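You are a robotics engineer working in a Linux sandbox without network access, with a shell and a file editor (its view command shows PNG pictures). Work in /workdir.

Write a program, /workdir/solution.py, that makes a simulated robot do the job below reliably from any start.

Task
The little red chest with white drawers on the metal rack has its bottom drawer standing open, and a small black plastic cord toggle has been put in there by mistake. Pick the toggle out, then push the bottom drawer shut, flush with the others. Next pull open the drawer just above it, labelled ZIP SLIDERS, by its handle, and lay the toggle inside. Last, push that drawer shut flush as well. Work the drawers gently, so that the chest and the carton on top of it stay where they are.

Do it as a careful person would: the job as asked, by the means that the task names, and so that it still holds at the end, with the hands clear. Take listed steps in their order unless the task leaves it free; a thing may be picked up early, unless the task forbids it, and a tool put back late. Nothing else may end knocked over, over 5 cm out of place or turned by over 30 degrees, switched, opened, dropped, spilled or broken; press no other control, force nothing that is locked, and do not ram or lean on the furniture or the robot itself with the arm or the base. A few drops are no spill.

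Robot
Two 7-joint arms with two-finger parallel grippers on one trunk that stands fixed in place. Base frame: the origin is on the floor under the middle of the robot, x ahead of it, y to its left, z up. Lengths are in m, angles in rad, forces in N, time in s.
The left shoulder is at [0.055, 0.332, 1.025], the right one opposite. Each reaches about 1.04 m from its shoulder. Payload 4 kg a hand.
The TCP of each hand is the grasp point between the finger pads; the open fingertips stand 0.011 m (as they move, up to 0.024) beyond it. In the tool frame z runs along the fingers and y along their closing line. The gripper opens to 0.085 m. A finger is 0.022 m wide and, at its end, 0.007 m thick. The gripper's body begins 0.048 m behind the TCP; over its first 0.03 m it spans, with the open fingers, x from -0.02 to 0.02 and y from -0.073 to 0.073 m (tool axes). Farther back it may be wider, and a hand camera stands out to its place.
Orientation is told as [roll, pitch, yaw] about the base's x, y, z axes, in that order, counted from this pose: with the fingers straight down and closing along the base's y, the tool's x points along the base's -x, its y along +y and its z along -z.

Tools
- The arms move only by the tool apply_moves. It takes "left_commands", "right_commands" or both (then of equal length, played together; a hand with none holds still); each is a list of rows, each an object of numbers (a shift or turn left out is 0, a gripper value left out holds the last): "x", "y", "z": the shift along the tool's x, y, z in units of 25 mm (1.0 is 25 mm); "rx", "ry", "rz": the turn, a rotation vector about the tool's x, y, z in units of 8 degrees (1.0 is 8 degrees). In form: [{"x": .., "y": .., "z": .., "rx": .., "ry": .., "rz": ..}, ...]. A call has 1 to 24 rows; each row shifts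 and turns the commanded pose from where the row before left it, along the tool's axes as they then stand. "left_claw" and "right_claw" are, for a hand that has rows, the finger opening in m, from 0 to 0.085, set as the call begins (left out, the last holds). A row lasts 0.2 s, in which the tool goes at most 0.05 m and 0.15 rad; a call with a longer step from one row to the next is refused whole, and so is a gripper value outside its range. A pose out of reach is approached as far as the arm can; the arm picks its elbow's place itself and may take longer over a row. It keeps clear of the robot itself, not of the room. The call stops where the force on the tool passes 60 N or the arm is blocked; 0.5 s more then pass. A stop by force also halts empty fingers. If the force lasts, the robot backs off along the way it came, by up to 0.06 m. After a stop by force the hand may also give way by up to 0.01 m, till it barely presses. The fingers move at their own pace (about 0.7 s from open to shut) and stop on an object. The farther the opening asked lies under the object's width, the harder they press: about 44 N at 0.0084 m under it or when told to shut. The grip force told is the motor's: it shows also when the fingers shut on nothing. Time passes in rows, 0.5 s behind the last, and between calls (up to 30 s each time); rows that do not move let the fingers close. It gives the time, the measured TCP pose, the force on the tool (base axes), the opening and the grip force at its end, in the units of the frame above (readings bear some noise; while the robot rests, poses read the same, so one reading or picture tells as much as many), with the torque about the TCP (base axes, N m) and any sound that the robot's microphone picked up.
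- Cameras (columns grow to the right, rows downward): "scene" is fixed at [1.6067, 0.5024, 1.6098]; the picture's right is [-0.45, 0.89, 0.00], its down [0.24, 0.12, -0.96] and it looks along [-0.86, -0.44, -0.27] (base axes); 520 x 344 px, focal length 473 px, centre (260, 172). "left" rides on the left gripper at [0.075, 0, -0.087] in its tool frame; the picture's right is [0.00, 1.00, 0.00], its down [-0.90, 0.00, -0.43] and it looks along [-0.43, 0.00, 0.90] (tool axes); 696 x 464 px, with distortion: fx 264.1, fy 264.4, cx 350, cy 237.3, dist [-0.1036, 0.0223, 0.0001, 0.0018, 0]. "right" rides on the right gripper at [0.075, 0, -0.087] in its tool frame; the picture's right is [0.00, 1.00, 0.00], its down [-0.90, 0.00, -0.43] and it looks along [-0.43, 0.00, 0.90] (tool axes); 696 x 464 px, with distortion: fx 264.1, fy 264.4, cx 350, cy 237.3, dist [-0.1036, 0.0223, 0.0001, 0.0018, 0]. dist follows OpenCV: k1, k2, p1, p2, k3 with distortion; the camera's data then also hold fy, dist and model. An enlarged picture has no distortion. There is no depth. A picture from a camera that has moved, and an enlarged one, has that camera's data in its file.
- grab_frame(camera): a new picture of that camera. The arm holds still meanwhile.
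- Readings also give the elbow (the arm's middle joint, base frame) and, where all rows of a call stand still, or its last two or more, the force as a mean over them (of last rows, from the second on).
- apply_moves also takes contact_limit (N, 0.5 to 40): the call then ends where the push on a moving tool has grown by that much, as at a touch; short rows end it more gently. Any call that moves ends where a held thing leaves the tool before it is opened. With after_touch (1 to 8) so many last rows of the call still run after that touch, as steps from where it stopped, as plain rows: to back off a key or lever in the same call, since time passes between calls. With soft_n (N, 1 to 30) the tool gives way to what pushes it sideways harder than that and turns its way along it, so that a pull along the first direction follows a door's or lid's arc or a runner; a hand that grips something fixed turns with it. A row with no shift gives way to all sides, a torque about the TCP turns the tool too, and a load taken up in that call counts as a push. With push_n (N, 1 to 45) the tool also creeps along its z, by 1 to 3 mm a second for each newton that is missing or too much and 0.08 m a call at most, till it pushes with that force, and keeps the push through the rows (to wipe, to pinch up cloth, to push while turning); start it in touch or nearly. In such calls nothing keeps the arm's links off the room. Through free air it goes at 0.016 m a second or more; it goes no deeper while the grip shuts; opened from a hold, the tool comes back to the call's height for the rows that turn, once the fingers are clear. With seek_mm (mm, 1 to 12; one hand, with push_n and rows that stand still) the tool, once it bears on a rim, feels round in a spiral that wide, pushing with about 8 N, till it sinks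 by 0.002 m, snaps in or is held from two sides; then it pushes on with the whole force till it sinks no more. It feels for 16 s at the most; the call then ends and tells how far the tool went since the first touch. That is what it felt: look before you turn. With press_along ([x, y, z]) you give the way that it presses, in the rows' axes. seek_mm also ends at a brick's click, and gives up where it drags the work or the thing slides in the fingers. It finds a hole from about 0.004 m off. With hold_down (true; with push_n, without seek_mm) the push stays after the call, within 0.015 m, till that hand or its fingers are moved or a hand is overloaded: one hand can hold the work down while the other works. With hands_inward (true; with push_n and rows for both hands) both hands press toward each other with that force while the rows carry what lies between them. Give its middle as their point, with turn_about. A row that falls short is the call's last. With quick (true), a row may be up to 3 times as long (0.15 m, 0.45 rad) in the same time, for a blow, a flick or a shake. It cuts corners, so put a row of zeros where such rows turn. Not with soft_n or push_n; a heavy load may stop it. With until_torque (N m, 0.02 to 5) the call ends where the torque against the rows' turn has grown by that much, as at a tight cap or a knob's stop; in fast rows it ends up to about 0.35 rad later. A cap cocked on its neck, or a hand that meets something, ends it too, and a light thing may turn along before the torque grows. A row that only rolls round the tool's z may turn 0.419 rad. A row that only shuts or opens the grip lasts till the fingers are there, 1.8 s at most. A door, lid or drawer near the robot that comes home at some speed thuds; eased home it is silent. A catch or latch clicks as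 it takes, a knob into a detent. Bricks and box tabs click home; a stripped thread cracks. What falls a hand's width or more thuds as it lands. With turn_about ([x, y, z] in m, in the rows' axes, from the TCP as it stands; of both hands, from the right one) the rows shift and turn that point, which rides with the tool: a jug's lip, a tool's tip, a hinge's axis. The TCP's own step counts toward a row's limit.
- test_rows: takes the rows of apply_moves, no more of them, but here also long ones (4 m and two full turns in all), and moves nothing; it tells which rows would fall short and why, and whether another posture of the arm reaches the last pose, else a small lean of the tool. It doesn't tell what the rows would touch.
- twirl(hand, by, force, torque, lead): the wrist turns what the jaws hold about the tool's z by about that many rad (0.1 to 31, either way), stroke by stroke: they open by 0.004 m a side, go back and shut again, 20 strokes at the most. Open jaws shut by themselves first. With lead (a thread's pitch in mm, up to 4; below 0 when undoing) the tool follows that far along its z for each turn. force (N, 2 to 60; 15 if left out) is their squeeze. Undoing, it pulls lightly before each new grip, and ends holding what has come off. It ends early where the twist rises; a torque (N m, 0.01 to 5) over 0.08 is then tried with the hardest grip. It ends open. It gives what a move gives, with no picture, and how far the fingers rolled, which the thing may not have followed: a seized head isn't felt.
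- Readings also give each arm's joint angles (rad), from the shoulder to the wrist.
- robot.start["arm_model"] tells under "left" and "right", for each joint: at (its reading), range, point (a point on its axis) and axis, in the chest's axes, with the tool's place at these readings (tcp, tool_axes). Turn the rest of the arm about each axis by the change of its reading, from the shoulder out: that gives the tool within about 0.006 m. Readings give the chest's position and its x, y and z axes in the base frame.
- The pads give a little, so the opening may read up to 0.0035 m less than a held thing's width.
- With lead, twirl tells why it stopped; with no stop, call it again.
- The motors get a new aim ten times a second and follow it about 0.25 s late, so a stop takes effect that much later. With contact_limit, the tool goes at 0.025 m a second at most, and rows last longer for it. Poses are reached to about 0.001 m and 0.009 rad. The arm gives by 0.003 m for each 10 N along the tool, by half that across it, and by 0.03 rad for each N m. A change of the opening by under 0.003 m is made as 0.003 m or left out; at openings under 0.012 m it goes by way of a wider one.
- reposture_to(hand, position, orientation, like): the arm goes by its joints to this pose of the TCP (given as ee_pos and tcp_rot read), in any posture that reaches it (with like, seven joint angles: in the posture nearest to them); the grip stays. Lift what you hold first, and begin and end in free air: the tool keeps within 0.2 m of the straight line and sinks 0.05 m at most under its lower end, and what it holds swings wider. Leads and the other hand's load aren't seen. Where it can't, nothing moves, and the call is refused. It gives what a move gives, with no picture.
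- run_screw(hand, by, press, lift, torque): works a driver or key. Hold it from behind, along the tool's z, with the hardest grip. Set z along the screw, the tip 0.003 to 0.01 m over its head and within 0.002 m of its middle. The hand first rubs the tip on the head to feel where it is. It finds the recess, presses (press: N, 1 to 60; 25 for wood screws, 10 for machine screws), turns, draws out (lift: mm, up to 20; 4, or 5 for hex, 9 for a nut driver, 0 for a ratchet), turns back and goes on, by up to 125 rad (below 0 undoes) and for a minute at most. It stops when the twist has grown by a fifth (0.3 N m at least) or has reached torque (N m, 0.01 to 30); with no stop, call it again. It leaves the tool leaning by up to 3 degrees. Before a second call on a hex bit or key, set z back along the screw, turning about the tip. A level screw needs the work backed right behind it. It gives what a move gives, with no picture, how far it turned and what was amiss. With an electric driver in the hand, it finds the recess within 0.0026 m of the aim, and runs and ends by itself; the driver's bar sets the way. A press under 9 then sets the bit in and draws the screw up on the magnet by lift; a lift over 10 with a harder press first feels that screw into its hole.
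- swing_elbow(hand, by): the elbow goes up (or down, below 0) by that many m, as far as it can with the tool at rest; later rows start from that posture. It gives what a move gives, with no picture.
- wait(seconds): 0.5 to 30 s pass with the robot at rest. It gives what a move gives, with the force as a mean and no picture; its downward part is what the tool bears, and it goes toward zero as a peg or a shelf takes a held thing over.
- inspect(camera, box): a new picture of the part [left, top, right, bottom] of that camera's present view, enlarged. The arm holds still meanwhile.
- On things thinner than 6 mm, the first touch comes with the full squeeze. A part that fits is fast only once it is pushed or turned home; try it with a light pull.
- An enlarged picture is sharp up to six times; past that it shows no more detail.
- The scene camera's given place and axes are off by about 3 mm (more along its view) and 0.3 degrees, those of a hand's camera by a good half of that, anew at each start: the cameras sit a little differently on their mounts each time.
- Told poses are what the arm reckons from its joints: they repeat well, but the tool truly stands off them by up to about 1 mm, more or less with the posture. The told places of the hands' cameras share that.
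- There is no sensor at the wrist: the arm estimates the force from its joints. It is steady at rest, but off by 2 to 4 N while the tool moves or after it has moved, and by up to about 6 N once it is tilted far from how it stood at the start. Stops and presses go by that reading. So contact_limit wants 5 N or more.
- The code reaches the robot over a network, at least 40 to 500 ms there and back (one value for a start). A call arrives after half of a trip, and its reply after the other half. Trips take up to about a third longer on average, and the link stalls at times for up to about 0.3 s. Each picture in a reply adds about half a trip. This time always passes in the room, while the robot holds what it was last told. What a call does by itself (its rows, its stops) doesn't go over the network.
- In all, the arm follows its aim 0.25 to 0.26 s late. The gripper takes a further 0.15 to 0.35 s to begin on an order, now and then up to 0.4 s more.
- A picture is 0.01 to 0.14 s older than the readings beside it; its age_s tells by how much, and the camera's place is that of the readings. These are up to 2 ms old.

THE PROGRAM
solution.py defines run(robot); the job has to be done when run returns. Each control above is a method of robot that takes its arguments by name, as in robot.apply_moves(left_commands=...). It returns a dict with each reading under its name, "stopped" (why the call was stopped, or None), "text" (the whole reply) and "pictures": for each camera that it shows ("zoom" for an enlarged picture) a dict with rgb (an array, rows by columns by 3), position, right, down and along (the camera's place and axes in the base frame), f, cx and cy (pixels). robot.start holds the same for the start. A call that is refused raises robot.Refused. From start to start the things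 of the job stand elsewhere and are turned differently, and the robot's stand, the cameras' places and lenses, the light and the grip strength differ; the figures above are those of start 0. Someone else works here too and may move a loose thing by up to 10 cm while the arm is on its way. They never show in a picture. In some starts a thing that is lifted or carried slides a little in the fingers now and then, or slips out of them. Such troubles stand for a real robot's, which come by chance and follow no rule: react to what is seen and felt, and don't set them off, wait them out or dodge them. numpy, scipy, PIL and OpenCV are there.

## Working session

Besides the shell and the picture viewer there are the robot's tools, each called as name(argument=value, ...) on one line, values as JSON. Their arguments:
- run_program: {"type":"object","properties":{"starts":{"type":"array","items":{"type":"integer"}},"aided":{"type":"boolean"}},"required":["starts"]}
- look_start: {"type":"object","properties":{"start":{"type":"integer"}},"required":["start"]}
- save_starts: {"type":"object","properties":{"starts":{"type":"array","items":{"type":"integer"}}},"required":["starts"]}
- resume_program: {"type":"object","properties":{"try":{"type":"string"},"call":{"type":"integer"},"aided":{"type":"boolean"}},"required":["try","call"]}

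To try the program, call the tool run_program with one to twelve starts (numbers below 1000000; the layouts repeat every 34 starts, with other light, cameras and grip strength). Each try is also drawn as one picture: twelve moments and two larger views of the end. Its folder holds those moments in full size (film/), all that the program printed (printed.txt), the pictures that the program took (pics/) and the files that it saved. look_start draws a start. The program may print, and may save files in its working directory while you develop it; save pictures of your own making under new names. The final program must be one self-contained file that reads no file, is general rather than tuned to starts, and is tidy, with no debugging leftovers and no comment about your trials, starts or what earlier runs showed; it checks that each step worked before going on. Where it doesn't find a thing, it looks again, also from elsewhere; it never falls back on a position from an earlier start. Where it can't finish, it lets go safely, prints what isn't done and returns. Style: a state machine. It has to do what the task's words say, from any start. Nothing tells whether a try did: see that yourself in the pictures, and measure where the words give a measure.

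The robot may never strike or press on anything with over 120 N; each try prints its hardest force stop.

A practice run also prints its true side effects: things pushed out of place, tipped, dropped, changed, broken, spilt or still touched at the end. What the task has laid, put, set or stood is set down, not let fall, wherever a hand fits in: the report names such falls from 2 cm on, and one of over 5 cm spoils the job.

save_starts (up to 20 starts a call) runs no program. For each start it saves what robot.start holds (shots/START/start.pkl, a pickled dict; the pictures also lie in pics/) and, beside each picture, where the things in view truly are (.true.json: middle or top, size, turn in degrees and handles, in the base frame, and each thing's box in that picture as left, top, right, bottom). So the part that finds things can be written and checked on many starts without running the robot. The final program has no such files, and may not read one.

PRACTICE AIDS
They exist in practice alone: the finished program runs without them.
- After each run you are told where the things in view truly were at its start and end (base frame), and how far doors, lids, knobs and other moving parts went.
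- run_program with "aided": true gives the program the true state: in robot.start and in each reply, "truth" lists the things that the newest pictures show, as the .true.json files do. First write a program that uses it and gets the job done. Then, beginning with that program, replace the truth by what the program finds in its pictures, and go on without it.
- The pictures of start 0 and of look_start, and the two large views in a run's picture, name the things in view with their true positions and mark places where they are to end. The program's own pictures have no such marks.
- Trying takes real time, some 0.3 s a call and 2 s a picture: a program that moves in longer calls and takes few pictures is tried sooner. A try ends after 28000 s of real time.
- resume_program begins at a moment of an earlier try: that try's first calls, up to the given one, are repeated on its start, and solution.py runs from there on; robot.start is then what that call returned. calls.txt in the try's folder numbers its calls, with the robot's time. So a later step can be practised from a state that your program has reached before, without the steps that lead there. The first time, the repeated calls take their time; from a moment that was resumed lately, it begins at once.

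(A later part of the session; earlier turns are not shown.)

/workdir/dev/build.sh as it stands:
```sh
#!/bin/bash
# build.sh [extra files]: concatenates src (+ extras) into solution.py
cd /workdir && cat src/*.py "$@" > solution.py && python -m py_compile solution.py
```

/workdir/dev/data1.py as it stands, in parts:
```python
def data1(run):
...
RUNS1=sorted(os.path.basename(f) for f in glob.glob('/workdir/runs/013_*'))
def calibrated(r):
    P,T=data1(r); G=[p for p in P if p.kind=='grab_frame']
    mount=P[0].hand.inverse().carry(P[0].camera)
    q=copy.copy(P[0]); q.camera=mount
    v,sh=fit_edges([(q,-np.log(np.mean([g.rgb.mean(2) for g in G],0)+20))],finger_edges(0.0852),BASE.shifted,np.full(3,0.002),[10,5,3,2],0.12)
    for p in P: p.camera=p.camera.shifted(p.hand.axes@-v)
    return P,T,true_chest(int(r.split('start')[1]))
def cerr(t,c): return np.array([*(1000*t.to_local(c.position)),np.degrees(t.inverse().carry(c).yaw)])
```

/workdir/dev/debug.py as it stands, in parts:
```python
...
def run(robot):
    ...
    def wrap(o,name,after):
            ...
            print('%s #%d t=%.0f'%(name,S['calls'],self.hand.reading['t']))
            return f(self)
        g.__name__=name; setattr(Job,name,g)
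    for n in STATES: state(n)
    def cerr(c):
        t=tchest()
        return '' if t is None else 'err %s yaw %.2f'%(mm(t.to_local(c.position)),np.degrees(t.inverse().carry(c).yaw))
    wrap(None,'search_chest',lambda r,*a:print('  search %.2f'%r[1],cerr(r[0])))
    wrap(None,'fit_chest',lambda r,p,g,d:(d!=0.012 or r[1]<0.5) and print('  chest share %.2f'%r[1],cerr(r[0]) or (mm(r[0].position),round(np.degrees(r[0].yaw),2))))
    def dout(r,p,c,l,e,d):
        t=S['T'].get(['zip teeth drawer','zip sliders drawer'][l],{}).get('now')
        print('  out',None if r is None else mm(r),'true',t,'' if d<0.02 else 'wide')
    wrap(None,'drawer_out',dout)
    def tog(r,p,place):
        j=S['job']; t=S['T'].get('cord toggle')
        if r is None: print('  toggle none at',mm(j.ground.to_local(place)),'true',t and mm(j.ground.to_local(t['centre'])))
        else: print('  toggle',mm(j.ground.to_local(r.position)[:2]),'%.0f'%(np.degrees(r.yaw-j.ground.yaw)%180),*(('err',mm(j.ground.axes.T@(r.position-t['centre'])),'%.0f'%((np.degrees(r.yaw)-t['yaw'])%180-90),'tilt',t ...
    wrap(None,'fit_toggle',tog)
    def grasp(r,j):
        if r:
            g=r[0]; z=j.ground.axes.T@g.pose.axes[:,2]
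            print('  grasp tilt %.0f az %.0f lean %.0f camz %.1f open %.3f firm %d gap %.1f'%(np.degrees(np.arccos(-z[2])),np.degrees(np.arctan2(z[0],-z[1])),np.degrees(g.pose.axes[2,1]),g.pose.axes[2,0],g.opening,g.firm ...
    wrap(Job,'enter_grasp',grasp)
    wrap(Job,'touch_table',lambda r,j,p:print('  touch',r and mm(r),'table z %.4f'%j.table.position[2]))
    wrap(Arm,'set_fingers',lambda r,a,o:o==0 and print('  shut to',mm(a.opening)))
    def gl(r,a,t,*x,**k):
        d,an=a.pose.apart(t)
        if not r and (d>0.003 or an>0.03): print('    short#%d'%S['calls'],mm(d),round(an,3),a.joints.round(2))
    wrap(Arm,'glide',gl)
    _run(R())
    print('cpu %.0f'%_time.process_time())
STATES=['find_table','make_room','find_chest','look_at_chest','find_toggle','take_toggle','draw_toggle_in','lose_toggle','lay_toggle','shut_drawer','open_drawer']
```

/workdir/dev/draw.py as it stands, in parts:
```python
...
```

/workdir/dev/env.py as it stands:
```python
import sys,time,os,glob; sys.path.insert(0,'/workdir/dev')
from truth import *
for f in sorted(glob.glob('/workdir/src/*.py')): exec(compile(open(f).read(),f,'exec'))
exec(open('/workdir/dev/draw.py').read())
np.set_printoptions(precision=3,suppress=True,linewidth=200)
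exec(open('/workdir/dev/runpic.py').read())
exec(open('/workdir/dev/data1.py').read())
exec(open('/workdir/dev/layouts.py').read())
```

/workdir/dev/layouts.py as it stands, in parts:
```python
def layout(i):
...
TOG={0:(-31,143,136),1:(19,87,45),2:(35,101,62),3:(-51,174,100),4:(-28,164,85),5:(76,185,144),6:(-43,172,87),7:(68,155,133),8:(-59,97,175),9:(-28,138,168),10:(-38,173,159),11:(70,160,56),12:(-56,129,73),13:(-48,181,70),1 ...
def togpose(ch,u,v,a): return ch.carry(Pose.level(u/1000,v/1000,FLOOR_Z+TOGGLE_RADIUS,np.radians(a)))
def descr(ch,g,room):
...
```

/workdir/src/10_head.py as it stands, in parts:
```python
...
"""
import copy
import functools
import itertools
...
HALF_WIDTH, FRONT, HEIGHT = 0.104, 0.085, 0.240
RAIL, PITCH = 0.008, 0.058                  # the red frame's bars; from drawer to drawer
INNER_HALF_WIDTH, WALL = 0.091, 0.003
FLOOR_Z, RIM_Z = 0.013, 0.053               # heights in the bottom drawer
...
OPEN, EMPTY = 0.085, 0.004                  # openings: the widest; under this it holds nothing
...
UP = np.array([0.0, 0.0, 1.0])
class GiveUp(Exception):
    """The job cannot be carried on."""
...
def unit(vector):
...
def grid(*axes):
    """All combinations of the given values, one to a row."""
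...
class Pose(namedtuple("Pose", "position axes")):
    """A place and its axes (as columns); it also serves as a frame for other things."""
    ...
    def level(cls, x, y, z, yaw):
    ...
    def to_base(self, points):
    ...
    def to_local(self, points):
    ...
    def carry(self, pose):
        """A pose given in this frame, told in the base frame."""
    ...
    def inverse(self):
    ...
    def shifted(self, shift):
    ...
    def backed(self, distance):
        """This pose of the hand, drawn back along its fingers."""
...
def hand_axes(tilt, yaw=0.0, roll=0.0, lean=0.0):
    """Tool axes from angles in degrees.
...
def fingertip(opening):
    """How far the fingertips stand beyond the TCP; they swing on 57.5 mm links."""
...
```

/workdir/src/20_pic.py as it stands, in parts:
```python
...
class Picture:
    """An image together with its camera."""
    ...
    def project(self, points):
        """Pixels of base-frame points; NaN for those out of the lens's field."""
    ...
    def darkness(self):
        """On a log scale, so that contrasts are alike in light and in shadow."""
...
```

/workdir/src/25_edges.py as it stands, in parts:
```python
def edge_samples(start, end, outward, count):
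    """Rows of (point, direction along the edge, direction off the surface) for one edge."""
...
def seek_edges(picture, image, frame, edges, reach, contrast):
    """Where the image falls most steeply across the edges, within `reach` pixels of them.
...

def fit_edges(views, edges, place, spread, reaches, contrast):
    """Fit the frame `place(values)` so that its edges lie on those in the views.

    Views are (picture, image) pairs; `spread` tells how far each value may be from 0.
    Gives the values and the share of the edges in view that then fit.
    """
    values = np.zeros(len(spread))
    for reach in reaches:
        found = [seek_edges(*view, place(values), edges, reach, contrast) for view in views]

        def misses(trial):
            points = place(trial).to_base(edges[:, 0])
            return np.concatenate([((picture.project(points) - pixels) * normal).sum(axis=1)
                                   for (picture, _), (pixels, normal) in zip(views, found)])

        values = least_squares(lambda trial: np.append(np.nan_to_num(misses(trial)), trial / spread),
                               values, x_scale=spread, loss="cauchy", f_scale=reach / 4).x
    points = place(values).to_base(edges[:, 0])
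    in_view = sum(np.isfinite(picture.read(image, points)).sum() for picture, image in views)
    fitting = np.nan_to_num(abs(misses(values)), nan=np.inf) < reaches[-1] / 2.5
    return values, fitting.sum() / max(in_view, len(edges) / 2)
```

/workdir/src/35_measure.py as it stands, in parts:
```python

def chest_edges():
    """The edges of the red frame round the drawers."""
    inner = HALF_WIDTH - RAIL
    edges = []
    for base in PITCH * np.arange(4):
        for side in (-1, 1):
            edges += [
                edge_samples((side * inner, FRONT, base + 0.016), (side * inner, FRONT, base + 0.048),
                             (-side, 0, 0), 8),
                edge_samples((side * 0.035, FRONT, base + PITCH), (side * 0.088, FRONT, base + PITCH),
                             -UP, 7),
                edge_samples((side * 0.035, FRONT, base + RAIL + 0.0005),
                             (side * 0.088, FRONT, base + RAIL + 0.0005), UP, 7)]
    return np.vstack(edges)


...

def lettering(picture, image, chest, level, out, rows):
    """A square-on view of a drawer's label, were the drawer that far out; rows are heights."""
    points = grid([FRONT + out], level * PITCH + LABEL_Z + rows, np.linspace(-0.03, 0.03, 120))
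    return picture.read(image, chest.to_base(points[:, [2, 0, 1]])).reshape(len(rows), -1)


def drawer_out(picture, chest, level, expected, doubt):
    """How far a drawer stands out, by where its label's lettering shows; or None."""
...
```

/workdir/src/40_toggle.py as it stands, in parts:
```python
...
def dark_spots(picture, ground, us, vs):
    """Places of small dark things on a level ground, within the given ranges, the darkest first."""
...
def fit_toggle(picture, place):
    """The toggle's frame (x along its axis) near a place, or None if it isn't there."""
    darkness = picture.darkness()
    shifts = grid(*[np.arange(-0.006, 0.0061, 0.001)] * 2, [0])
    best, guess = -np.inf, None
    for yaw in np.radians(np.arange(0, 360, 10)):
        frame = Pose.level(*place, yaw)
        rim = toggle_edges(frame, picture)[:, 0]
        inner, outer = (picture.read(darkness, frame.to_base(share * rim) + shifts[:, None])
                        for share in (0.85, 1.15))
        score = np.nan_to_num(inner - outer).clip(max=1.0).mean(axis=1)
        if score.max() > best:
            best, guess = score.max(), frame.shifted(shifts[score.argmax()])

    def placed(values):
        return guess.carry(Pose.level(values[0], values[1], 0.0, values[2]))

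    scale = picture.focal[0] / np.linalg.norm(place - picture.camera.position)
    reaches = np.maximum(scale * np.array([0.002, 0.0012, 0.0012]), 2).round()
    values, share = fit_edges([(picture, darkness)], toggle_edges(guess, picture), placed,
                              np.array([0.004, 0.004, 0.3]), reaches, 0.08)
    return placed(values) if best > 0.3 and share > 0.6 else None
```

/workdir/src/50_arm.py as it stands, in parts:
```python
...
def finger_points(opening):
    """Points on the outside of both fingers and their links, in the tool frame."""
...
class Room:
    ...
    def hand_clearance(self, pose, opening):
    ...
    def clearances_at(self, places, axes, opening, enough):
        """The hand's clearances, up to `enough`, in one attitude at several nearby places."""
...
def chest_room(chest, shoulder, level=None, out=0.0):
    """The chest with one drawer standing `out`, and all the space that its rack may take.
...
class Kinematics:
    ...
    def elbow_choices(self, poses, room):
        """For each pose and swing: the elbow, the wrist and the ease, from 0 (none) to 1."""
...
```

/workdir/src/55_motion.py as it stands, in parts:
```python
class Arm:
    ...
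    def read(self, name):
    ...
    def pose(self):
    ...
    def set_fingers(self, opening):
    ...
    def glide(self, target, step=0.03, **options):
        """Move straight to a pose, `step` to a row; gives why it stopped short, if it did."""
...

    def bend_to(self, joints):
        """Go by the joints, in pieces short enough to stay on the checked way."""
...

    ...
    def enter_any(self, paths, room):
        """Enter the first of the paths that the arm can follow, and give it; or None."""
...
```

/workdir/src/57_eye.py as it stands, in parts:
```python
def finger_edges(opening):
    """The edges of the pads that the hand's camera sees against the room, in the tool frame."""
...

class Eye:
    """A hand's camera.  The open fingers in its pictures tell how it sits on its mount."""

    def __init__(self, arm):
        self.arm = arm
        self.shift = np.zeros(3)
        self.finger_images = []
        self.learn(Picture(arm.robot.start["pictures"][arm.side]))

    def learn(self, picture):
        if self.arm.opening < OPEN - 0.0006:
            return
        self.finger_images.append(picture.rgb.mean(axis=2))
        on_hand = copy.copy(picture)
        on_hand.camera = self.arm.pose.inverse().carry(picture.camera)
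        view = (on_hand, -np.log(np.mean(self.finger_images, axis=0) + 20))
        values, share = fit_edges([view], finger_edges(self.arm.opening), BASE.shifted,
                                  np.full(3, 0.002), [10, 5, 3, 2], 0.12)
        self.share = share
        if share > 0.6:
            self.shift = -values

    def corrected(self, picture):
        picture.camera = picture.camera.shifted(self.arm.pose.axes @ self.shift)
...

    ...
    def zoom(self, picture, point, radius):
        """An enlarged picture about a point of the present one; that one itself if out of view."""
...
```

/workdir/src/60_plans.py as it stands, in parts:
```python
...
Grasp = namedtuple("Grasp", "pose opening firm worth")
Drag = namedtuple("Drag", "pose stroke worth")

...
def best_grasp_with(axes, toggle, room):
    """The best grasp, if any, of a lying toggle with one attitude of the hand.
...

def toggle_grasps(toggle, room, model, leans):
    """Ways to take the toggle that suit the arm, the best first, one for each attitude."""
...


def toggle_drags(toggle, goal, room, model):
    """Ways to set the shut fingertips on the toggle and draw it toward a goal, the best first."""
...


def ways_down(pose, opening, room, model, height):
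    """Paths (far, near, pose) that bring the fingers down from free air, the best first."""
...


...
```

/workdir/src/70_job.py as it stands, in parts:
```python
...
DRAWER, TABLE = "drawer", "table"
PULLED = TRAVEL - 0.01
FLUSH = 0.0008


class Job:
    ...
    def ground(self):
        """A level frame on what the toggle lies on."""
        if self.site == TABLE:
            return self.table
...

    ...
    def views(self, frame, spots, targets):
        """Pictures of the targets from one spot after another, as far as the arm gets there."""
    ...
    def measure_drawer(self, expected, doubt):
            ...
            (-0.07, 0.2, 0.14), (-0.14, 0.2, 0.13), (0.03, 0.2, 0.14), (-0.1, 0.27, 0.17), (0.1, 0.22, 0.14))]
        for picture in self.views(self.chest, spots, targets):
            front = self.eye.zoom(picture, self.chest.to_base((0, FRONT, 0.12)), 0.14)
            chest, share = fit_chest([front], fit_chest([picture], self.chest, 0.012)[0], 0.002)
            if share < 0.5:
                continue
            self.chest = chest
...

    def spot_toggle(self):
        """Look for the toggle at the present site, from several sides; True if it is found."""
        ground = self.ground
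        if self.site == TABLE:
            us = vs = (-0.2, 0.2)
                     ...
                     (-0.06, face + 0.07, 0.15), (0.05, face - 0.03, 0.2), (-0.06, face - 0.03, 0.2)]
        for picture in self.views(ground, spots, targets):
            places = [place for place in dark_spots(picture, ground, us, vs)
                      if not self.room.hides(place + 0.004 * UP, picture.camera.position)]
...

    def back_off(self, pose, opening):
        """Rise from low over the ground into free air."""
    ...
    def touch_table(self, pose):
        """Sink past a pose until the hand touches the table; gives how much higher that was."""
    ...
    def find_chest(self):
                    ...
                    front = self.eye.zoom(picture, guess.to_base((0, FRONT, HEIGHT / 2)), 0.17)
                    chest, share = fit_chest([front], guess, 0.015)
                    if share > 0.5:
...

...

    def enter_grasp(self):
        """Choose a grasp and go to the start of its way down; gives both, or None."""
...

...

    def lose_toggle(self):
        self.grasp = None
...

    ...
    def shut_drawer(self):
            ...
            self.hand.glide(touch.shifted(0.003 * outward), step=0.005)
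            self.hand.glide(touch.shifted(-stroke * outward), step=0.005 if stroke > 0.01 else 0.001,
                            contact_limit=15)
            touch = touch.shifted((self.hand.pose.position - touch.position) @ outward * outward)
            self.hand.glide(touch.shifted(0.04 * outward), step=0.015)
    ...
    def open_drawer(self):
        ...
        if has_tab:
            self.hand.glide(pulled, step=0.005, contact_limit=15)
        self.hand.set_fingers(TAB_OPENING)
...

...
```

```bash
cd /workdir && python - <<'EOF'
import re
p='src/35_measure.py'; s=open(p).read()
a=s.index('def chest_edges'); b=s.index('def lettering')
s=s[:a]+'''def chest_edges(levels):
    """The edges of the red frame round the given drawers."""
    inner, recess = HALF_WIDTH - RAIL, FRONT - 0.001
    edges = []
    for base, side in grid(PITCH * np.array(levels), [-1, 1]):
        edges += [
            edge_samples((side * inner, recess, base + 0.016), (side * inner, recess, base + 0.048),
                         (-side, 0, 0), 8),
            edge_samples((side * 0.035, FRONT, base + PITCH), (side * 0.088, FRONT, base + PITCH), -UP, 7),
            edge_samples((side * 0.035, recess, base + RAIL), (side * 0.085, recess, base + RAIL), UP, 7)]
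    return np.vstack(edges)


def fit_chest(picture, guess, levels, doubt):
    """The chest's pose from the edges of its frame, and the share of them that fit.

    `levels` are the drawers round which the frame shows; `doubt` is how far off the guess may be.
    """
    red, green, blue = cv2.split(picture.rgb)
    excess = cv2.GaussianBlur(np.maximum(red - np.maximum(green, blue), 0), (0, 0), 0.6)
    scale = picture.focal[0] / np.linalg.norm(picture.camera.position - guess.position)

    def place(values):
        return guess.carry(Pose.level(*values))

    reaches = np.maximum(scale * doubt * np.array([1, 0.6, 0.3, 0.15]), 2.5).round()
    values, share = fit_edges(picture, excess / max(np.percentile(excess, 99), 30), chest_edges(levels),
                              place, doubt * np.array([2, 2, 1, 20]), reaches, 0.12)
    return place(values), share


def fit_rim(picture, chest, level, out):
    """The chest's pose, refined by the rim of its open drawer as it shows from above."""
    top, face = level * PITCH + RIM_Z - 0.0008, FRONT + out
    edges = []
    for side, way in grid([-1, 1], [-1, 1]):
        u, v = side * (INNER_HALF_WIDTH + WALL / 2) + way * WALL / 2, face - WALL / 2 + way * WALL / 2
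        edges += [edge_samples((u, FRONT + 0.015, top), (u, face - 0.008, top), (way, 0, 0), 20),
                  edge_samples((side * 0.003, v, top), (side * 0.083, v, top), (0, way, 0), 14)]

    def place(values):
        return chest.carry(Pose.level(*values))

    values, share = fit_edges(picture, -picture.darkness(), np.vstack(edges), place,
                              np.array([0.003, 0.003, 0.002, 0.02]), [6, 4, 2.5, 2], 0.04)
    return place(values) if share > 0.65 else chest


'''+s[b:]
open(p,'w').write(s)

p='src/25_edges.py'; s=open(p).read()
a=s.index('def fit_edges')
s=s[:a]+'''def fit_edges(picture, image, edges, place, spread, reaches, contrast):
    """Fit the frame `place(values)` so that its edges lie on those in the image.

    `spread` tells how far each value may be from 0.  Gives the values and the share of
    the edges in view that then fit.
    """
    values = np.zeros(len(spread))
    for reach in reaches:
        pixels, normals = seek_edges(picture, image, place(values), edges, reach, contrast)

        def misses(trial):
            return ((picture.project(place(trial).to_base(edges[:, 0])) - pixels) * normals).sum(axis=1)

        values = least_squares(lambda trial: np.append(np.nan_to_num(misses(trial)), trial / spread),
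                               values, x_scale=spread, loss="cauchy", f_scale=reach / 4).x
    in_view = np.isfinite(picture.read(image, place(values).to_base(edges[:, 0]))).sum()
    fitting = np.nan_to_num(abs(misses(values)), nan=np.inf) < reaches[-1] / 2.5
    return values, fitting.sum() / max(in_view, len(edges) / 2)
'''
open(p,'w').write(s)

p='src/40_toggle.py'; s=open(p).read()
s=s.replace("fit_edges([(picture, darkness)], toggle_edges","fit_edges(picture, darkness, toggle_edges")
open(p,'w').write(s)

p='src/57_eye.py'; s=open(p).read()
a=s.index('class Eye'); b=s.index('    def corrected')
s=s[:a]+'''class Eye:
    """A hand's camera.  The open fingers in its pictures tell how it sits on its mount."""

    def __init__(self, arm):
        self.arm = arm
        self.on_hand = Picture(arm.robot.start["pictures"][arm.side])
        self.on_hand.camera = arm.pose.inverse().carry(self.on_hand.camera)
        self.shift = np.zeros(3)
        self.finger_images = []
        self.learn(self.on_hand)

    def learn(self, picture):
        if self.arm.opening < OPEN - 0.0006:
            return
        self.finger_images.append(picture.rgb.mean(axis=2))
        values, share = fit_edges(self.on_hand, -np.log(np.mean(self.finger_images, axis=0) + 20),
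                                  finger_edges(self.arm.opening), BASE.shifted,
                                  np.full(3, 0.002), [10, 5, 3, 2], 0.12)
        if share > 0.75:
            self.shift = -values

'''+s[b:]
open(p,'w').write(s)
p='src/10_head.py'; s=open(p).read(); s=s.replace("import copy\n",""); open(p,'w').write(s)
p='dev/data1.py'; s=open(p).read(); s=s.replace("fit_edges([(q,-np.log(np.mean([g.rgb.mean(2) for g in G],0)+20))],","fit_edges(q,-np.log(np.mean([g.rgb.mean(2) for g in G],0)+20),"); s="import copy\n"+s; open(p,'w').write(s)
EOF
cat > /tmp/t3.py <<'EOF'
exec(open('/workdir/dev/env.py').read())
E1,E2=[],[]
for r in RUNS1:
    P,T,t=calibrated(r)
    M=[p for p in P if p.tag=='measure']; top=[p for p in P if p.tag=='top']
    g=t.carry(Pose.level(0.003,-0.003,0.001,0.02))
    c,sh=fit_chest(M[0],g,[1,2,3],0.012); c,sh2=fit_chest(M[0],c,[1,2,3],0.002)
    c3,sh3=fit_chest(M[0],c,[2,3],0.002)
    out=drawer_out(M[-1],c,0,0.118,0.015)
    line='%s sh %.2f %s | %.2f %s out %.1f'%(r[4:],sh2,cerr(t,c).round(1),sh3,cerr(t,c3).round(1),1000*out); E1.append(cerr(t,c))
    if top:
        c2=fit_rim(top[0],c,0,out); f=lambda c,o:t.to_local(c.to_base((0,FRONT+o,0)))*1000-(0,205,0)
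        line+=' face %s rim %s %.2f'%(f(c,out).round(1),f(c2,out).round(1),cerr(t,c2)[3]); E2.append(f(c2,out))
    print(line)
print(np.mean(E1,0),np.std(E1,0),np.mean(E2,0),np.std(E2,0))
EOF
python /tmp/t3.py
```

```text
start103 sh 0.98 [ 0.5 -0.9 -1.   0.4] | 0.97 [ 0.4 -0.7 -1.   0.3] out 119.5 face [-0.8 -1.4 -1. ] rim [-0.1  0.7 -0.8] -0.07
start104 sh 0.94 [0.4 0.3 1.  0.2] | 0.94 [-0.6  1.5  0.9 -0.4] out 118.9 face [-0.2 -0.8  1. ] rim [ 0.5 -0.6  0.1] -0.19
start107 sh 0.99 [-1.  -0.5 -0.4 -0.1] | 0.99 [-2.7  1.1 -0.5 -1.5] out 119.2 face [-0.4 -1.3 -0.4] rim [ 0.   0.5 -1. ] -0.42
start110 sh 0.98 [ 0.5 -0.1 -0.2  0.3] | 1.00 [ 0.3  0.1 -0.4  0.3] out 118.7
start114 sh 0.94 [ 0.3  0.4  1.1 -0.5] | 0.92 [ 0.5  0.4  1.  -0.2] out 119.1 face [ 1.9 -0.5  1.1] rim [0.2 1.1 0.9] 0.11
start117 sh 0.98 [-1.7  0.7 -0.4 -0.4] | 0.97 [-1.4  0.2 -0.5 -0.2] out 117.9 face [-0.2 -1.3 -0.4] rim [-0.2  0.5 -0.4] -0.19
start119 sh 0.92 [-1.8  0.4  0.   0. ] | 0.91 [-2.1  0.8 -0.2 -0.1] out 118.4 face [-1.8 -1.2  0. ] rim [-0.5 -0.2 -0.3] -0.38
start121 sh 0.99 [-0.7  0.4  0.1  0. ] | 0.99 [-0.8  0.5 -0.   0.2] out 118.4 face [-0.8 -1.2  0.1] rim [ 0.4 -0.1  1. ] -0.25
start127 sh 0.98 [ 2.8 -0.5 -0.6  1.6] | 0.99 [ 3.2 -0.9 -0.6  1.8] out 119.7 face [-3.  -0.9 -0.6] rim [-0.1  0.5 -0.5] 0.20
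start129 sh 0.95 [ 2.4  1.1 -1.4  0.5] | 0.92 [ 1.2  2.3 -1.5 -0.4] out 118.3 face [ 0.5 -0.6 -1.4] rim [0.8 0.7 0.1] 0.16
start130 sh 0.92 [ 1.7 -0.5 -1.2  1.2] | 1.00 [ 2.8 -1.5 -1.3  2.2] out 119.5 face [-2.5 -1.  -1.2] rim [0.3 1.  0. ] 0.09
start132 sh 0.98 [ 1.1 -0.3 -1.1 -0.3] | 0.96 [ 0.6  0.  -1.2 -0.6] out 118.8 face [ 2.1 -1.4 -1.1] rim [ 1.1  0.3 -1.3] 0.10
[ 0.372  0.047 -0.343  0.244] [1.42  0.572 0.768 0.605] [ 0.218  0.409 -0.201] [0.434 0.501 0.683]
```

```bash
cd /workdir && python - <<'EOF'
p='src/60_plans.py'; s=open(p).read()
a=s.index('def toggle_drags'); b=s.index('def ways_down')
s=s[:a]+'''def best_drag_with(axes, toggle, goal, room):
    """The best way, if any, to draw the toggle toward a goal under the shut fingertips.

    Along its axis it slides with them; across it, it rolls half as far as they go.
    """
    way = toggle.to_local(goal)[:2]
    tips = finger_points(0.0)[finger_points(0.0)[:, 2] > 0.01] @ axes.T
    lowest = tips[tips[:, 2] < tips[:, 2].min() + 0.0005]
    middle, span = (lowest.min(axis=0) + lowest.max(axis=0)) / 2, np.ptp(lowest[:, 1])
    lead = -np.sign(way[1]) * max(span / 2 - 0.003, 0.0)
    rolling = np.sign(way[1]) * min(abs(lead) + span / 2 + 0.002, abs(way[1]))
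    moves = grid([-0.015, 0.0, 0.015, 0.03] * np.sign(way[:1]), [0.0, rolling / 2, rolling], [0.0])
    gains = np.linalg.norm(way) - np.linalg.norm(way - moves[:, :2], axis=1)
    strokes = (moves * [1, 2, 0]) @ toggle.axes.T
    best = None
    for along in (0.0, -0.005, 0.005):
        pose = toggle.carry(Pose((along, lead, TOGGLE_RADIUS) - middle, axes))
        if room.hand_clearance(pose, 0.0) < 0.0025:
            continue
        places = pose.position + np.linspace(0, 1, 5)[:, None, None] * strokes
        gaps = room.clearances_at(places.reshape(-1, 3), pose.axes, 0.0, 0.008).reshape(5, -1).min(axis=0)
        worths = (3 * np.minimum(gaps / 0.005, 1) + gaps / 0.008 + gains / 0.012 + min(span / 0.01, 1)
                  - abs(along) / 0.012 - np.where((gaps < 0.0025) | (gains < 0.003), np.inf, 0))
        if worths.max() > (best.worth if best else -np.inf):
            best = Drag(pose, strokes[worths.argmax()], worths.max())
    return best


def toggle_drags(toggle, goal, room, model):
    """Ways to draw the toggle toward a goal that suit the arm, the best first."""
    attitudes = [hand_axes(*angles) for angles in grid(
        [0, 10, 20, 30, 40, 48, 56], range(0, 360, 15), range(0, 360, 90))]
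    return suiting_the_arm(attitudes, toggle, room, model, lambda axes: best_drag_with(axes, toggle, goal, room))


'''+s[b:]
a=s.index('def toggle_grasps'); b=s.index('def best_drag_with')
s=s[:a]+'''def suiting_the_arm(attitudes, toggle, room, model, plan_with):
    """The plans for those attitudes of the hand at the toggle that suit the arm, the best first."""
    poses = [toggle.carry(Pose(np.zeros(3), axes)).backed(0.03) for axes in attitudes]
    eases = model.elbow_choices(poses, room)[2].max(axis=1)
    plans = [(plan_with(axes), ease) for axes, pose, ease in zip(attitudes, poses, eases)
             if ease and room.hand_clearance(pose, 0.01) > -0.012]
    return sorted((plan._replace(worth=plan.worth + 0.7 * np.sqrt(ease)) for plan, ease in plans if plan),
                  key=lambda plan: -plan.worth)


def toggle_grasps(toggle, room, model):
    """Ways to take the toggle that suit the arm, the best first."""
    yaws = grid(range(0, 360, 90), range(-20, 21, 10)).sum(axis=1)
    attitudes = [hand_axes(tilt, yaw) for yaw, tilt in grid(yaws, range(-60, 61, 8))]
    return suiting_the_arm(attitudes, toggle, room, model, lambda axes: best_grasp_with(axes, toggle, room))


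'''+s[b:]
open(p,'w').write(s)
EOF
cat > /tmp/t4.py <<'EOF'
exec(open('/workdir/dev/env.py').read())
cases=[(i,TOG[i]) for i in (1,5,8,16,21,23,25,28,31,32)]+[(2,c) for c in [(0,87,0),(-78,87,0),(78,87,0),(84,190,90),(-79,195,0),(0,75,90),(50,65,0)]]+[(8,(84,190,90)),(8,(70,90,0))]
for i,(u,v,a) in cases[int(sys.argv[1])::2]:
    s,ch,m,out=layout(i); t0=time.time()
    room=chest_room(ch,m.shoulder,0,out); tg=togpose(ch,u,v,a); line='%2d %s'%(i,(u,v,a))
    for k in range(5):
        G=[g for g in toggle_grasps(tg,room,m) if g.firm]
        if G: line+='\n     '+descr(ch,G[0],room); break
        D=toggle_drags(tg,ch.to_base((0,0.145,0.019)),room,m)
        if not D: line+='\n     NO DRAG'; break
        d=D[0]; z=ch.axes.T@d.pose.axes[:,2]; mv=tg.axes@((d.stroke@tg.axes)*[1,.5,0])
        line+='\n     drag tilt %.0f az %.0f xz %.1f yz %.1f gap %.1f stroke %s move %s'%(np.degrees(np.arccos(-z[2])),np.degrees(np.arctan2(z[0],-z[1])),*d.pose.axes[2,:2],1000*room.hand_clearance(d.pose,0),(1000*d.stroke@tg.axes).round()[:2],(1000*mv@ch.axes).round()[:2])
        tg=tg.shifted(mv)
    print(line,'%.0fs'%(time.time()-t0),flush=True)
EOF
(python /tmp/t4.py 0 > /tmp/o0 & python /tmp/t4.py 1 > /tmp/o1; wait); cat /tmp/o0 /tmp/o1
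```

```text
 1 (19, 87, 45)
     NO DRAG 1s
 8 (-59, 97, 175)
     drag tilt 40 az 10 xz 0.0 yz -0.6 gap 7.1 stroke [-15.  -0.] move [15. -1.]
     tilt 44 az -5 lean 0 camz -0.7 open 0.030 firm 1 gap 2.4 worth 3.8 1s
21 (-7, 92, 24)
     NO DRAG 1s
25 (-67, 187, 28)
     drag tilt 10 az -17 xz -0.2 yz -0.0 gap 4.7 stroke [ 30. -18.] move [31.  6.]
     tilt 4 az 98 lean 0 camz -0.1 open 0.033 firm 1 gap 7.7 worth 5.1 3s
31 (-72, 91, 106)
     NO DRAG 1s
 2 (0, 87, 0)
     NO DRAG 1s
 2 (78, 87, 0)
     NO DRAG 1s
 2 (-79, 195, 0)
     tilt 4 az -80 lean 0 camz -0.1 open 0.030 firm 1 gap 3.9 worth 5.1 1s
 2 (50, 65, 0)
     NO DRAG 1s
 8 (70, 90, 0)
     NO DRAG 1s
 5 (76, 185, 144)
     drag tilt 10 az -6 xz 0.2 yz 0.0 gap 4.7 stroke [15. 12.] move [-16.   4.]
     drag tilt 10 az 9 xz -0.2 yz -0.0 gap 5.4 stroke [15. 18.] move [-17.   2.]
     tilt 52 az 74 lean 0 camz -0.8 open 0.033 firm 1 gap 3.4 worth 3.4 4s
16 (-29, 187, 1)
     drag tilt 10 az -29 xz -0.2 yz -0.0 gap 6.4 stroke [ 30. -12.] move [30. -5.]
     tilt 4 az -9 lean 0 camz -0.1 open 0.038 firm 1 gap 2.2 worth 3.4 2s
23 (-68, 125, 173)
     drag tilt 30 az -22 xz 0.0 yz -0.5 gap 8.3 stroke [-30. -10.] move [30.  1.]
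     tilt 36 az -7 lean 0 camz -0.6 open 0.036 firm 1 gap 8.7 worth 6.8 2s
28 (0, 88, 27)
     NO DRAG 1s
32 (-38, 96, 38)
     drag tilt 48 az 8 xz 0.7 yz 0.0 gap 5.6 stroke [30. 12.] move [20. 23.]
     tilt 36 az 28 lean 0 camz -0.6 open 0.038 firm 1 gap 7.4 worth 6.5 1s
 2 (-78, 87, 0)
     NO DRAG 1s
 2 (84, 190, 90)
     tilt 12 az 80 lean 0 camz 0.2 open 0.038 firm 1 gap 2.6 worth 4.1 0s
 2 (0, 75, 90)
     NO DRAG 1s
 8 (84, 190, 90)
     NO DRAG 1s
```

```bash
cd /workdir && python - <<'EOF'
p='src/60_plans.py'; s=open(p).read()
s=s.replace('''    tips = finger_points(0.0)[finger_points(0.0)[:, 2] > 0.01] @ axes.T
''','''    tips = grid([-PAD_HALF_WIDTH, PAD_HALF_WIDTH], [-PAD_THICKNESS, PAD_THICKNESS], [fingertip(0.0)]) @ axes.T
''').replace("for along in (0.0, -0.005, 0.005):","for along in (0.0, -0.004, 0.004, -0.008, 0.008):")
open(p,'w').write(s)

p='src/55_motion.py'; s=open(p).read()
s=s.replace('''    def bend_to(self''','''    def drive(self, shift, step):
        """Move by a shift against a load, making up for the arm's give along it."""
        goal, way = self.pose.position + shift, unit(shift)
        for _ in range(4):
            left = (goal - self.pose.position) @ way
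            if left < 0.0004 or self.glide(self.pose.shifted(left * way), min(step, left / 3), contact_limit=15):
                return

    def bend_to(self''')
open(p,'w').write(s)

p='src/70_job.py'; s=open(p).read()
s=s.replace('''        for picture in self.views(self.chest, spots, targets):
            front = self.eye.zoom(picture, self.chest.to_base((0, FRONT, 0.12)), 0.14)
            chest, share = fit_chest([front], fit_chest([picture], self.chest, 0.012)[0], 0.002)
            if share < 0.5:
''','''        levels = range(self.level + 1 if expected > 0.02 else 0, 4)
        for picture in self.views(self.chest, spots, targets):
            chest, share = fit_chest(picture, fit_chest(picture, self.chest, levels, 0.012)[0], levels, 0.002)
            if share < 0.6:
''')
s=s.replace('''        for picture in self.views(ground, spots, targets):
            places = [place for place in dark_spots(picture, ground, us, vs)''','''        for picture in self.views(self.ground, spots, targets):
            if self.site == DRAWER:
                self.chest = fit_rim(picture, self.chest, self.level, self.out)
            places = [place for place in dark_spots(picture, self.ground, us, vs)''').replace('''        ground = self.ground
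        if self.site == TABLE:''','''        if self.site == TABLE:''')
s=s.replace("fit_chest([front], guess, 0.015)","fit_chest(front, guess, range(1, 4), 0.015)")
a=s.index('    def enter_grasp'); b=s.index('    def lose_toggle')
s=s[:a]+'''    def enter_plan(self, plans):
        """Go to the start of the way down for the first plan that the arm can follow; gives both."""
        room, model = self.room, self.hand.model
        for plan in plans[:25]:
            path = self.hand.enter_any(ways_down(plan.pose, plan.opening, room, model, self.headroom)[:3], room)
            if path:
                return plan, path
        return None, None

    def take_toggle(self):
        self.hand.set_fingers(0.04)
        grasp, path = self.enter_plan([grasp for grasp in toggle_grasps(self.toggle, self.room, self.hand.model)
                                       if grasp.firm])
        if grasp is None:
            return self.drag_toggle
        _, near, pose = path
        self.hand.set_fingers(grasp.opening)
        if self.hand.glide(near, step=0.005, contact_limit=10):
            self.back_off(self.hand.pose, grasp.opening)
            return self.find_toggle
        if self.site == TABLE:
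            rise = self.touch_table(pose)
            if rise is not None:
                pose = pose.shifted((rise + 0.002) * UP)
                self.toggle = self.toggle.shifted((rise + 0.002) * UP)
        if self.hand.glide(pose, step=0.003, contact_limit=7):
            self.back_off(self.hand.pose, grasp.opening)
            return self.find_toggle
        self.hand.set_fingers(0.0)
        self.grasp = grasp._replace(pose=self.hand.pose)
        self.back_off(pose, grasp.opening)
        return self.lay_toggle if self.holding else self.lose_toggle

    def drag_toggle(self):
        """Draw the toggle from a place too tight for the open fingers toward the drawer's middle."""
        self.hand.set_fingers(0.0)
        goal = self.ground.to_base((0, FRONT + self.out / 2, TOGGLE_RADIUS))
        drag, path = self.enter_plan(toggle_drags(self.toggle, goal, self.room, self.hand.model))
        if drag is None:
            raise GiveUp("the fingers cannot get at the toggle")
        _, near, pose = path
        if not self.hand.glide(near, step=0.005, contact_limit=10):
            self.hand.glide(pose.shifted(0.003 * UP), step=0.004)
            self.hand.glide(pose.shifted(-PRESS * UP), step=0.001)
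            self.hand.glide(self.hand.pose.shifted(drag.stroke), step=0.002, contact_limit=15)
        self.back_off(self.hand.pose.shifted(PRESS * UP), 0.0)
        return self.look_at_chest

'''+s[b:]
s=s.replace("FLUSH = 0.0008\n","FLUSH = 0.0008\nPRESS = 0.0018                              # how far the arm gives when it presses on the toggle\n")
s=s.replace('''            self.hand.glide(touch.shifted(-stroke * outward), step=0.005 if stroke > 0.01 else 0.001,
                            contact_limit=15)
''','''            self.hand.drive(-(stroke + 0.003) * outward, step=0.005 if stroke > 0.01 else 0.001)
''')
s=s.replace("self.hand.glide(pulled, step=0.005, contact_limit=15)","self.hand.drive(pulled.position - grip.position, step=0.005)")
open(p,'w').write(s)
p='src/60_plans.py'; s=open(p).read()
s=s.replace('Drag = namedtuple("Drag", "pose stroke worth")','Drag = namedtuple("Drag", "pose opening stroke worth")').replace("Drag(pose, strokes","Drag(pose, 0.0, strokes")
open(p,'w').write(s)

p='dev/debug.py'; s=open(p).read()
s=s.replace("lambda r,p,g,d:(d!=0.012","lambda r,p,g,l,d:(d!=0.012")
a=s.index("    def grasp(r,j):"); b=s.index("    wrap(Job,'touch_table'")
s=s[:a]+'''    def grasp(r,j,plans):
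        if r[0]:
            g=r[0]; z=j.ground.axes.T@g.pose.axes[:,2]
            print('  plan tilt %.0f az %.0f xz %.1f yz %.1f open %.3f gap %.1f'%(np.degrees(np.arccos(-z[2])),np.degrees(np.arctan2(z[0],-z[1])),*g.pose.axes[2,:2],g.opening,1000*j.room.hand_clearance(g.pose,g.opening)),*(('stroke',mm(g.stroke@j.toggle.axes)[:2],mm(g.stroke@j.ground.axes)[:2]) if hasattr(g,'stroke') else ()))
    wrap(Job,'enter_plan',grasp)
    def drv(r,a,sh,step): print('  drive',mm(np.linalg.norm(sh)),'F',a.read('ft_force').round(1))
    wrap(Arm,'drive',drv)
'''+s[b:]
s=s.replace("'draw_toggle_in'","'drag_toggle'")
open(p,'w').write(s)
EOF
(python /tmp/t4.py 0 > /tmp/o0 & python /tmp/t4.py 1 > /tmp/o1; wait); cat /tmp/o0 /tmp/o1; dev/build.sh dev/debug.py
```

```text
 1 (19, 87, 45)
     NO DRAG 1s
 8 (-59, 97, 175)
     drag tilt 40 az 10 xz 0.0 yz -0.6 gap 7.0 stroke [-15.  -0.] move [15. -1.]
     tilt 44 az -5 lean 0 camz -0.7 open 0.030 firm 1 gap 2.4 worth 3.8 1s
21 (-7, 92, 24)
     drag tilt 56 az 39 xz -0.0 yz 0.8 gap 3.2 stroke [15. 10.] move [12. 11.]
     tilt 44 az 14 lean 0 camz -0.7 open 0.038 firm 1 gap 4.8 worth 5.9 1s
25 (-67, 187, 28)
     drag tilt 10 az -17 xz -0.2 yz -0.0 gap 4.7 stroke [ 30. -18.] move [31.  6.]
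     tilt 4 az 98 lean 0 camz -0.1 open 0.033 firm 1 gap 7.7 worth 5.1 3s
31 (-72, 91, 106)
     NO DRAG 1s
 2 (0, 87, 0)
     NO DRAG 1s
 2 (78, 87, 0)
     drag tilt 56 az 15 xz 0.0 yz -0.8 gap 6.4 stroke [-30.   0.] move [-30.   0.]
     drag tilt 56 az 15 xz 0.0 yz -0.8 gap 6.4 stroke [-15.   0.] move [-15.   0.]
     drag tilt 56 az -15 xz 0.0 yz -0.8 gap 6.4 stroke [-15.   5.] move [-15.   2.]
     NO DRAG 4s
 2 (-79, 195, 0)
     tilt 4 az -80 lean 0 camz -0.1 open 0.030 firm 1 gap 3.9 worth 5.1 1s
 2 (50, 65, 0)
     NO DRAG 1s
 8 (70, 90, 0)
     drag tilt 56 az 30 xz 0.0 yz -0.8 gap 5.4 stroke [-15.  10.] move [-15.   5.]
     drag tilt 56 az 30 xz 0.0 yz -0.8 gap 8.5 stroke [-15.   0.] move [-15.   0.]
     drag tilt 40 az 15 xz 0.0 yz -0.6 gap 4.5 stroke [ 0. 10.] move [0. 5.]
     drag tilt 40 az 30 xz -0.0 yz 0.6 gap 5.4 stroke [ 0. 10.] move [0. 5.]
     tilt 44 az 20 lean 0 camz 0.7 open 0.039 firm 1 gap 2.3 worth 3.8 4s
 5 (76, 185, 144)
     drag tilt 10 az -6 xz 0.2 yz 0.0 gap 6.2 stroke [15. 12.] move [-16.   4.]
     drag tilt 10 az 9 xz -0.2 yz -0.0 gap 5.4 stroke [15. 18.] move [-17.   2.]
     tilt 52 az 74 lean 0 camz -0.8 open 0.033 firm 1 gap 3.4 worth 3.4 5s
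16 (-29, 187, 1)
     drag tilt 10 az -29 xz -0.2 yz -0.0 gap 6.4 stroke [ 30. -12.] move [30. -5.]
     tilt 4 az -9 lean 0 camz -0.1 open 0.038 firm 1 gap 2.2 worth 3.4 2s
23 (-68, 125, 173)
     drag tilt 30 az -22 xz 0.0 yz -0.5 gap 8.3 stroke [-30. -10.] move [30.  1.]
     tilt 36 az -7 lean 0 camz -0.6 open 0.036 firm 1 gap 8.7 worth 6.8 2s
28 (0, 88, 27)
     NO DRAG 1s
32 (-38, 96, 38)
     drag tilt 48 az 8 xz 0.7 yz 0.0 gap 5.6 stroke [30. 12.] move [20. 23.]
     tilt 36 az 28 lean 0 camz -0.6 open 0.038 firm 1 gap 7.4 worth 6.5 2s
 2 (-78, 87, 0)
     drag tilt 56 az -15 xz 0.0 yz -0.8 gap 6.4 stroke [30.  0.] move [30.  0.]
     drag tilt 56 az 15 xz -0.0 yz 0.8 gap 6.4 stroke [15.  0.] move [15.  0.]
     drag tilt 56 az 15 xz -0.0 yz 0.8 gap 6.4 stroke [15.  5.] move [15.  2.]
     drag tilt 56 az 30 xz -0.0 yz 0.8 gap 4.3 stroke [15. 10.] move [15.  5.]
     tilt 44 az -0 lean 0 camz -0.7 open 0.036 firm 1 gap 2.7 worth 4.8 4s
 2 (84, 190, 90)
     tilt 12 az 80 lean 0 camz 0.2 open 0.038 firm 1 gap 2.6 worth 4.1 0s
 2 (0, 75, 90)
     NO DRAG 1s
 8 (84, 190, 90)
     NO DRAG 1s
```

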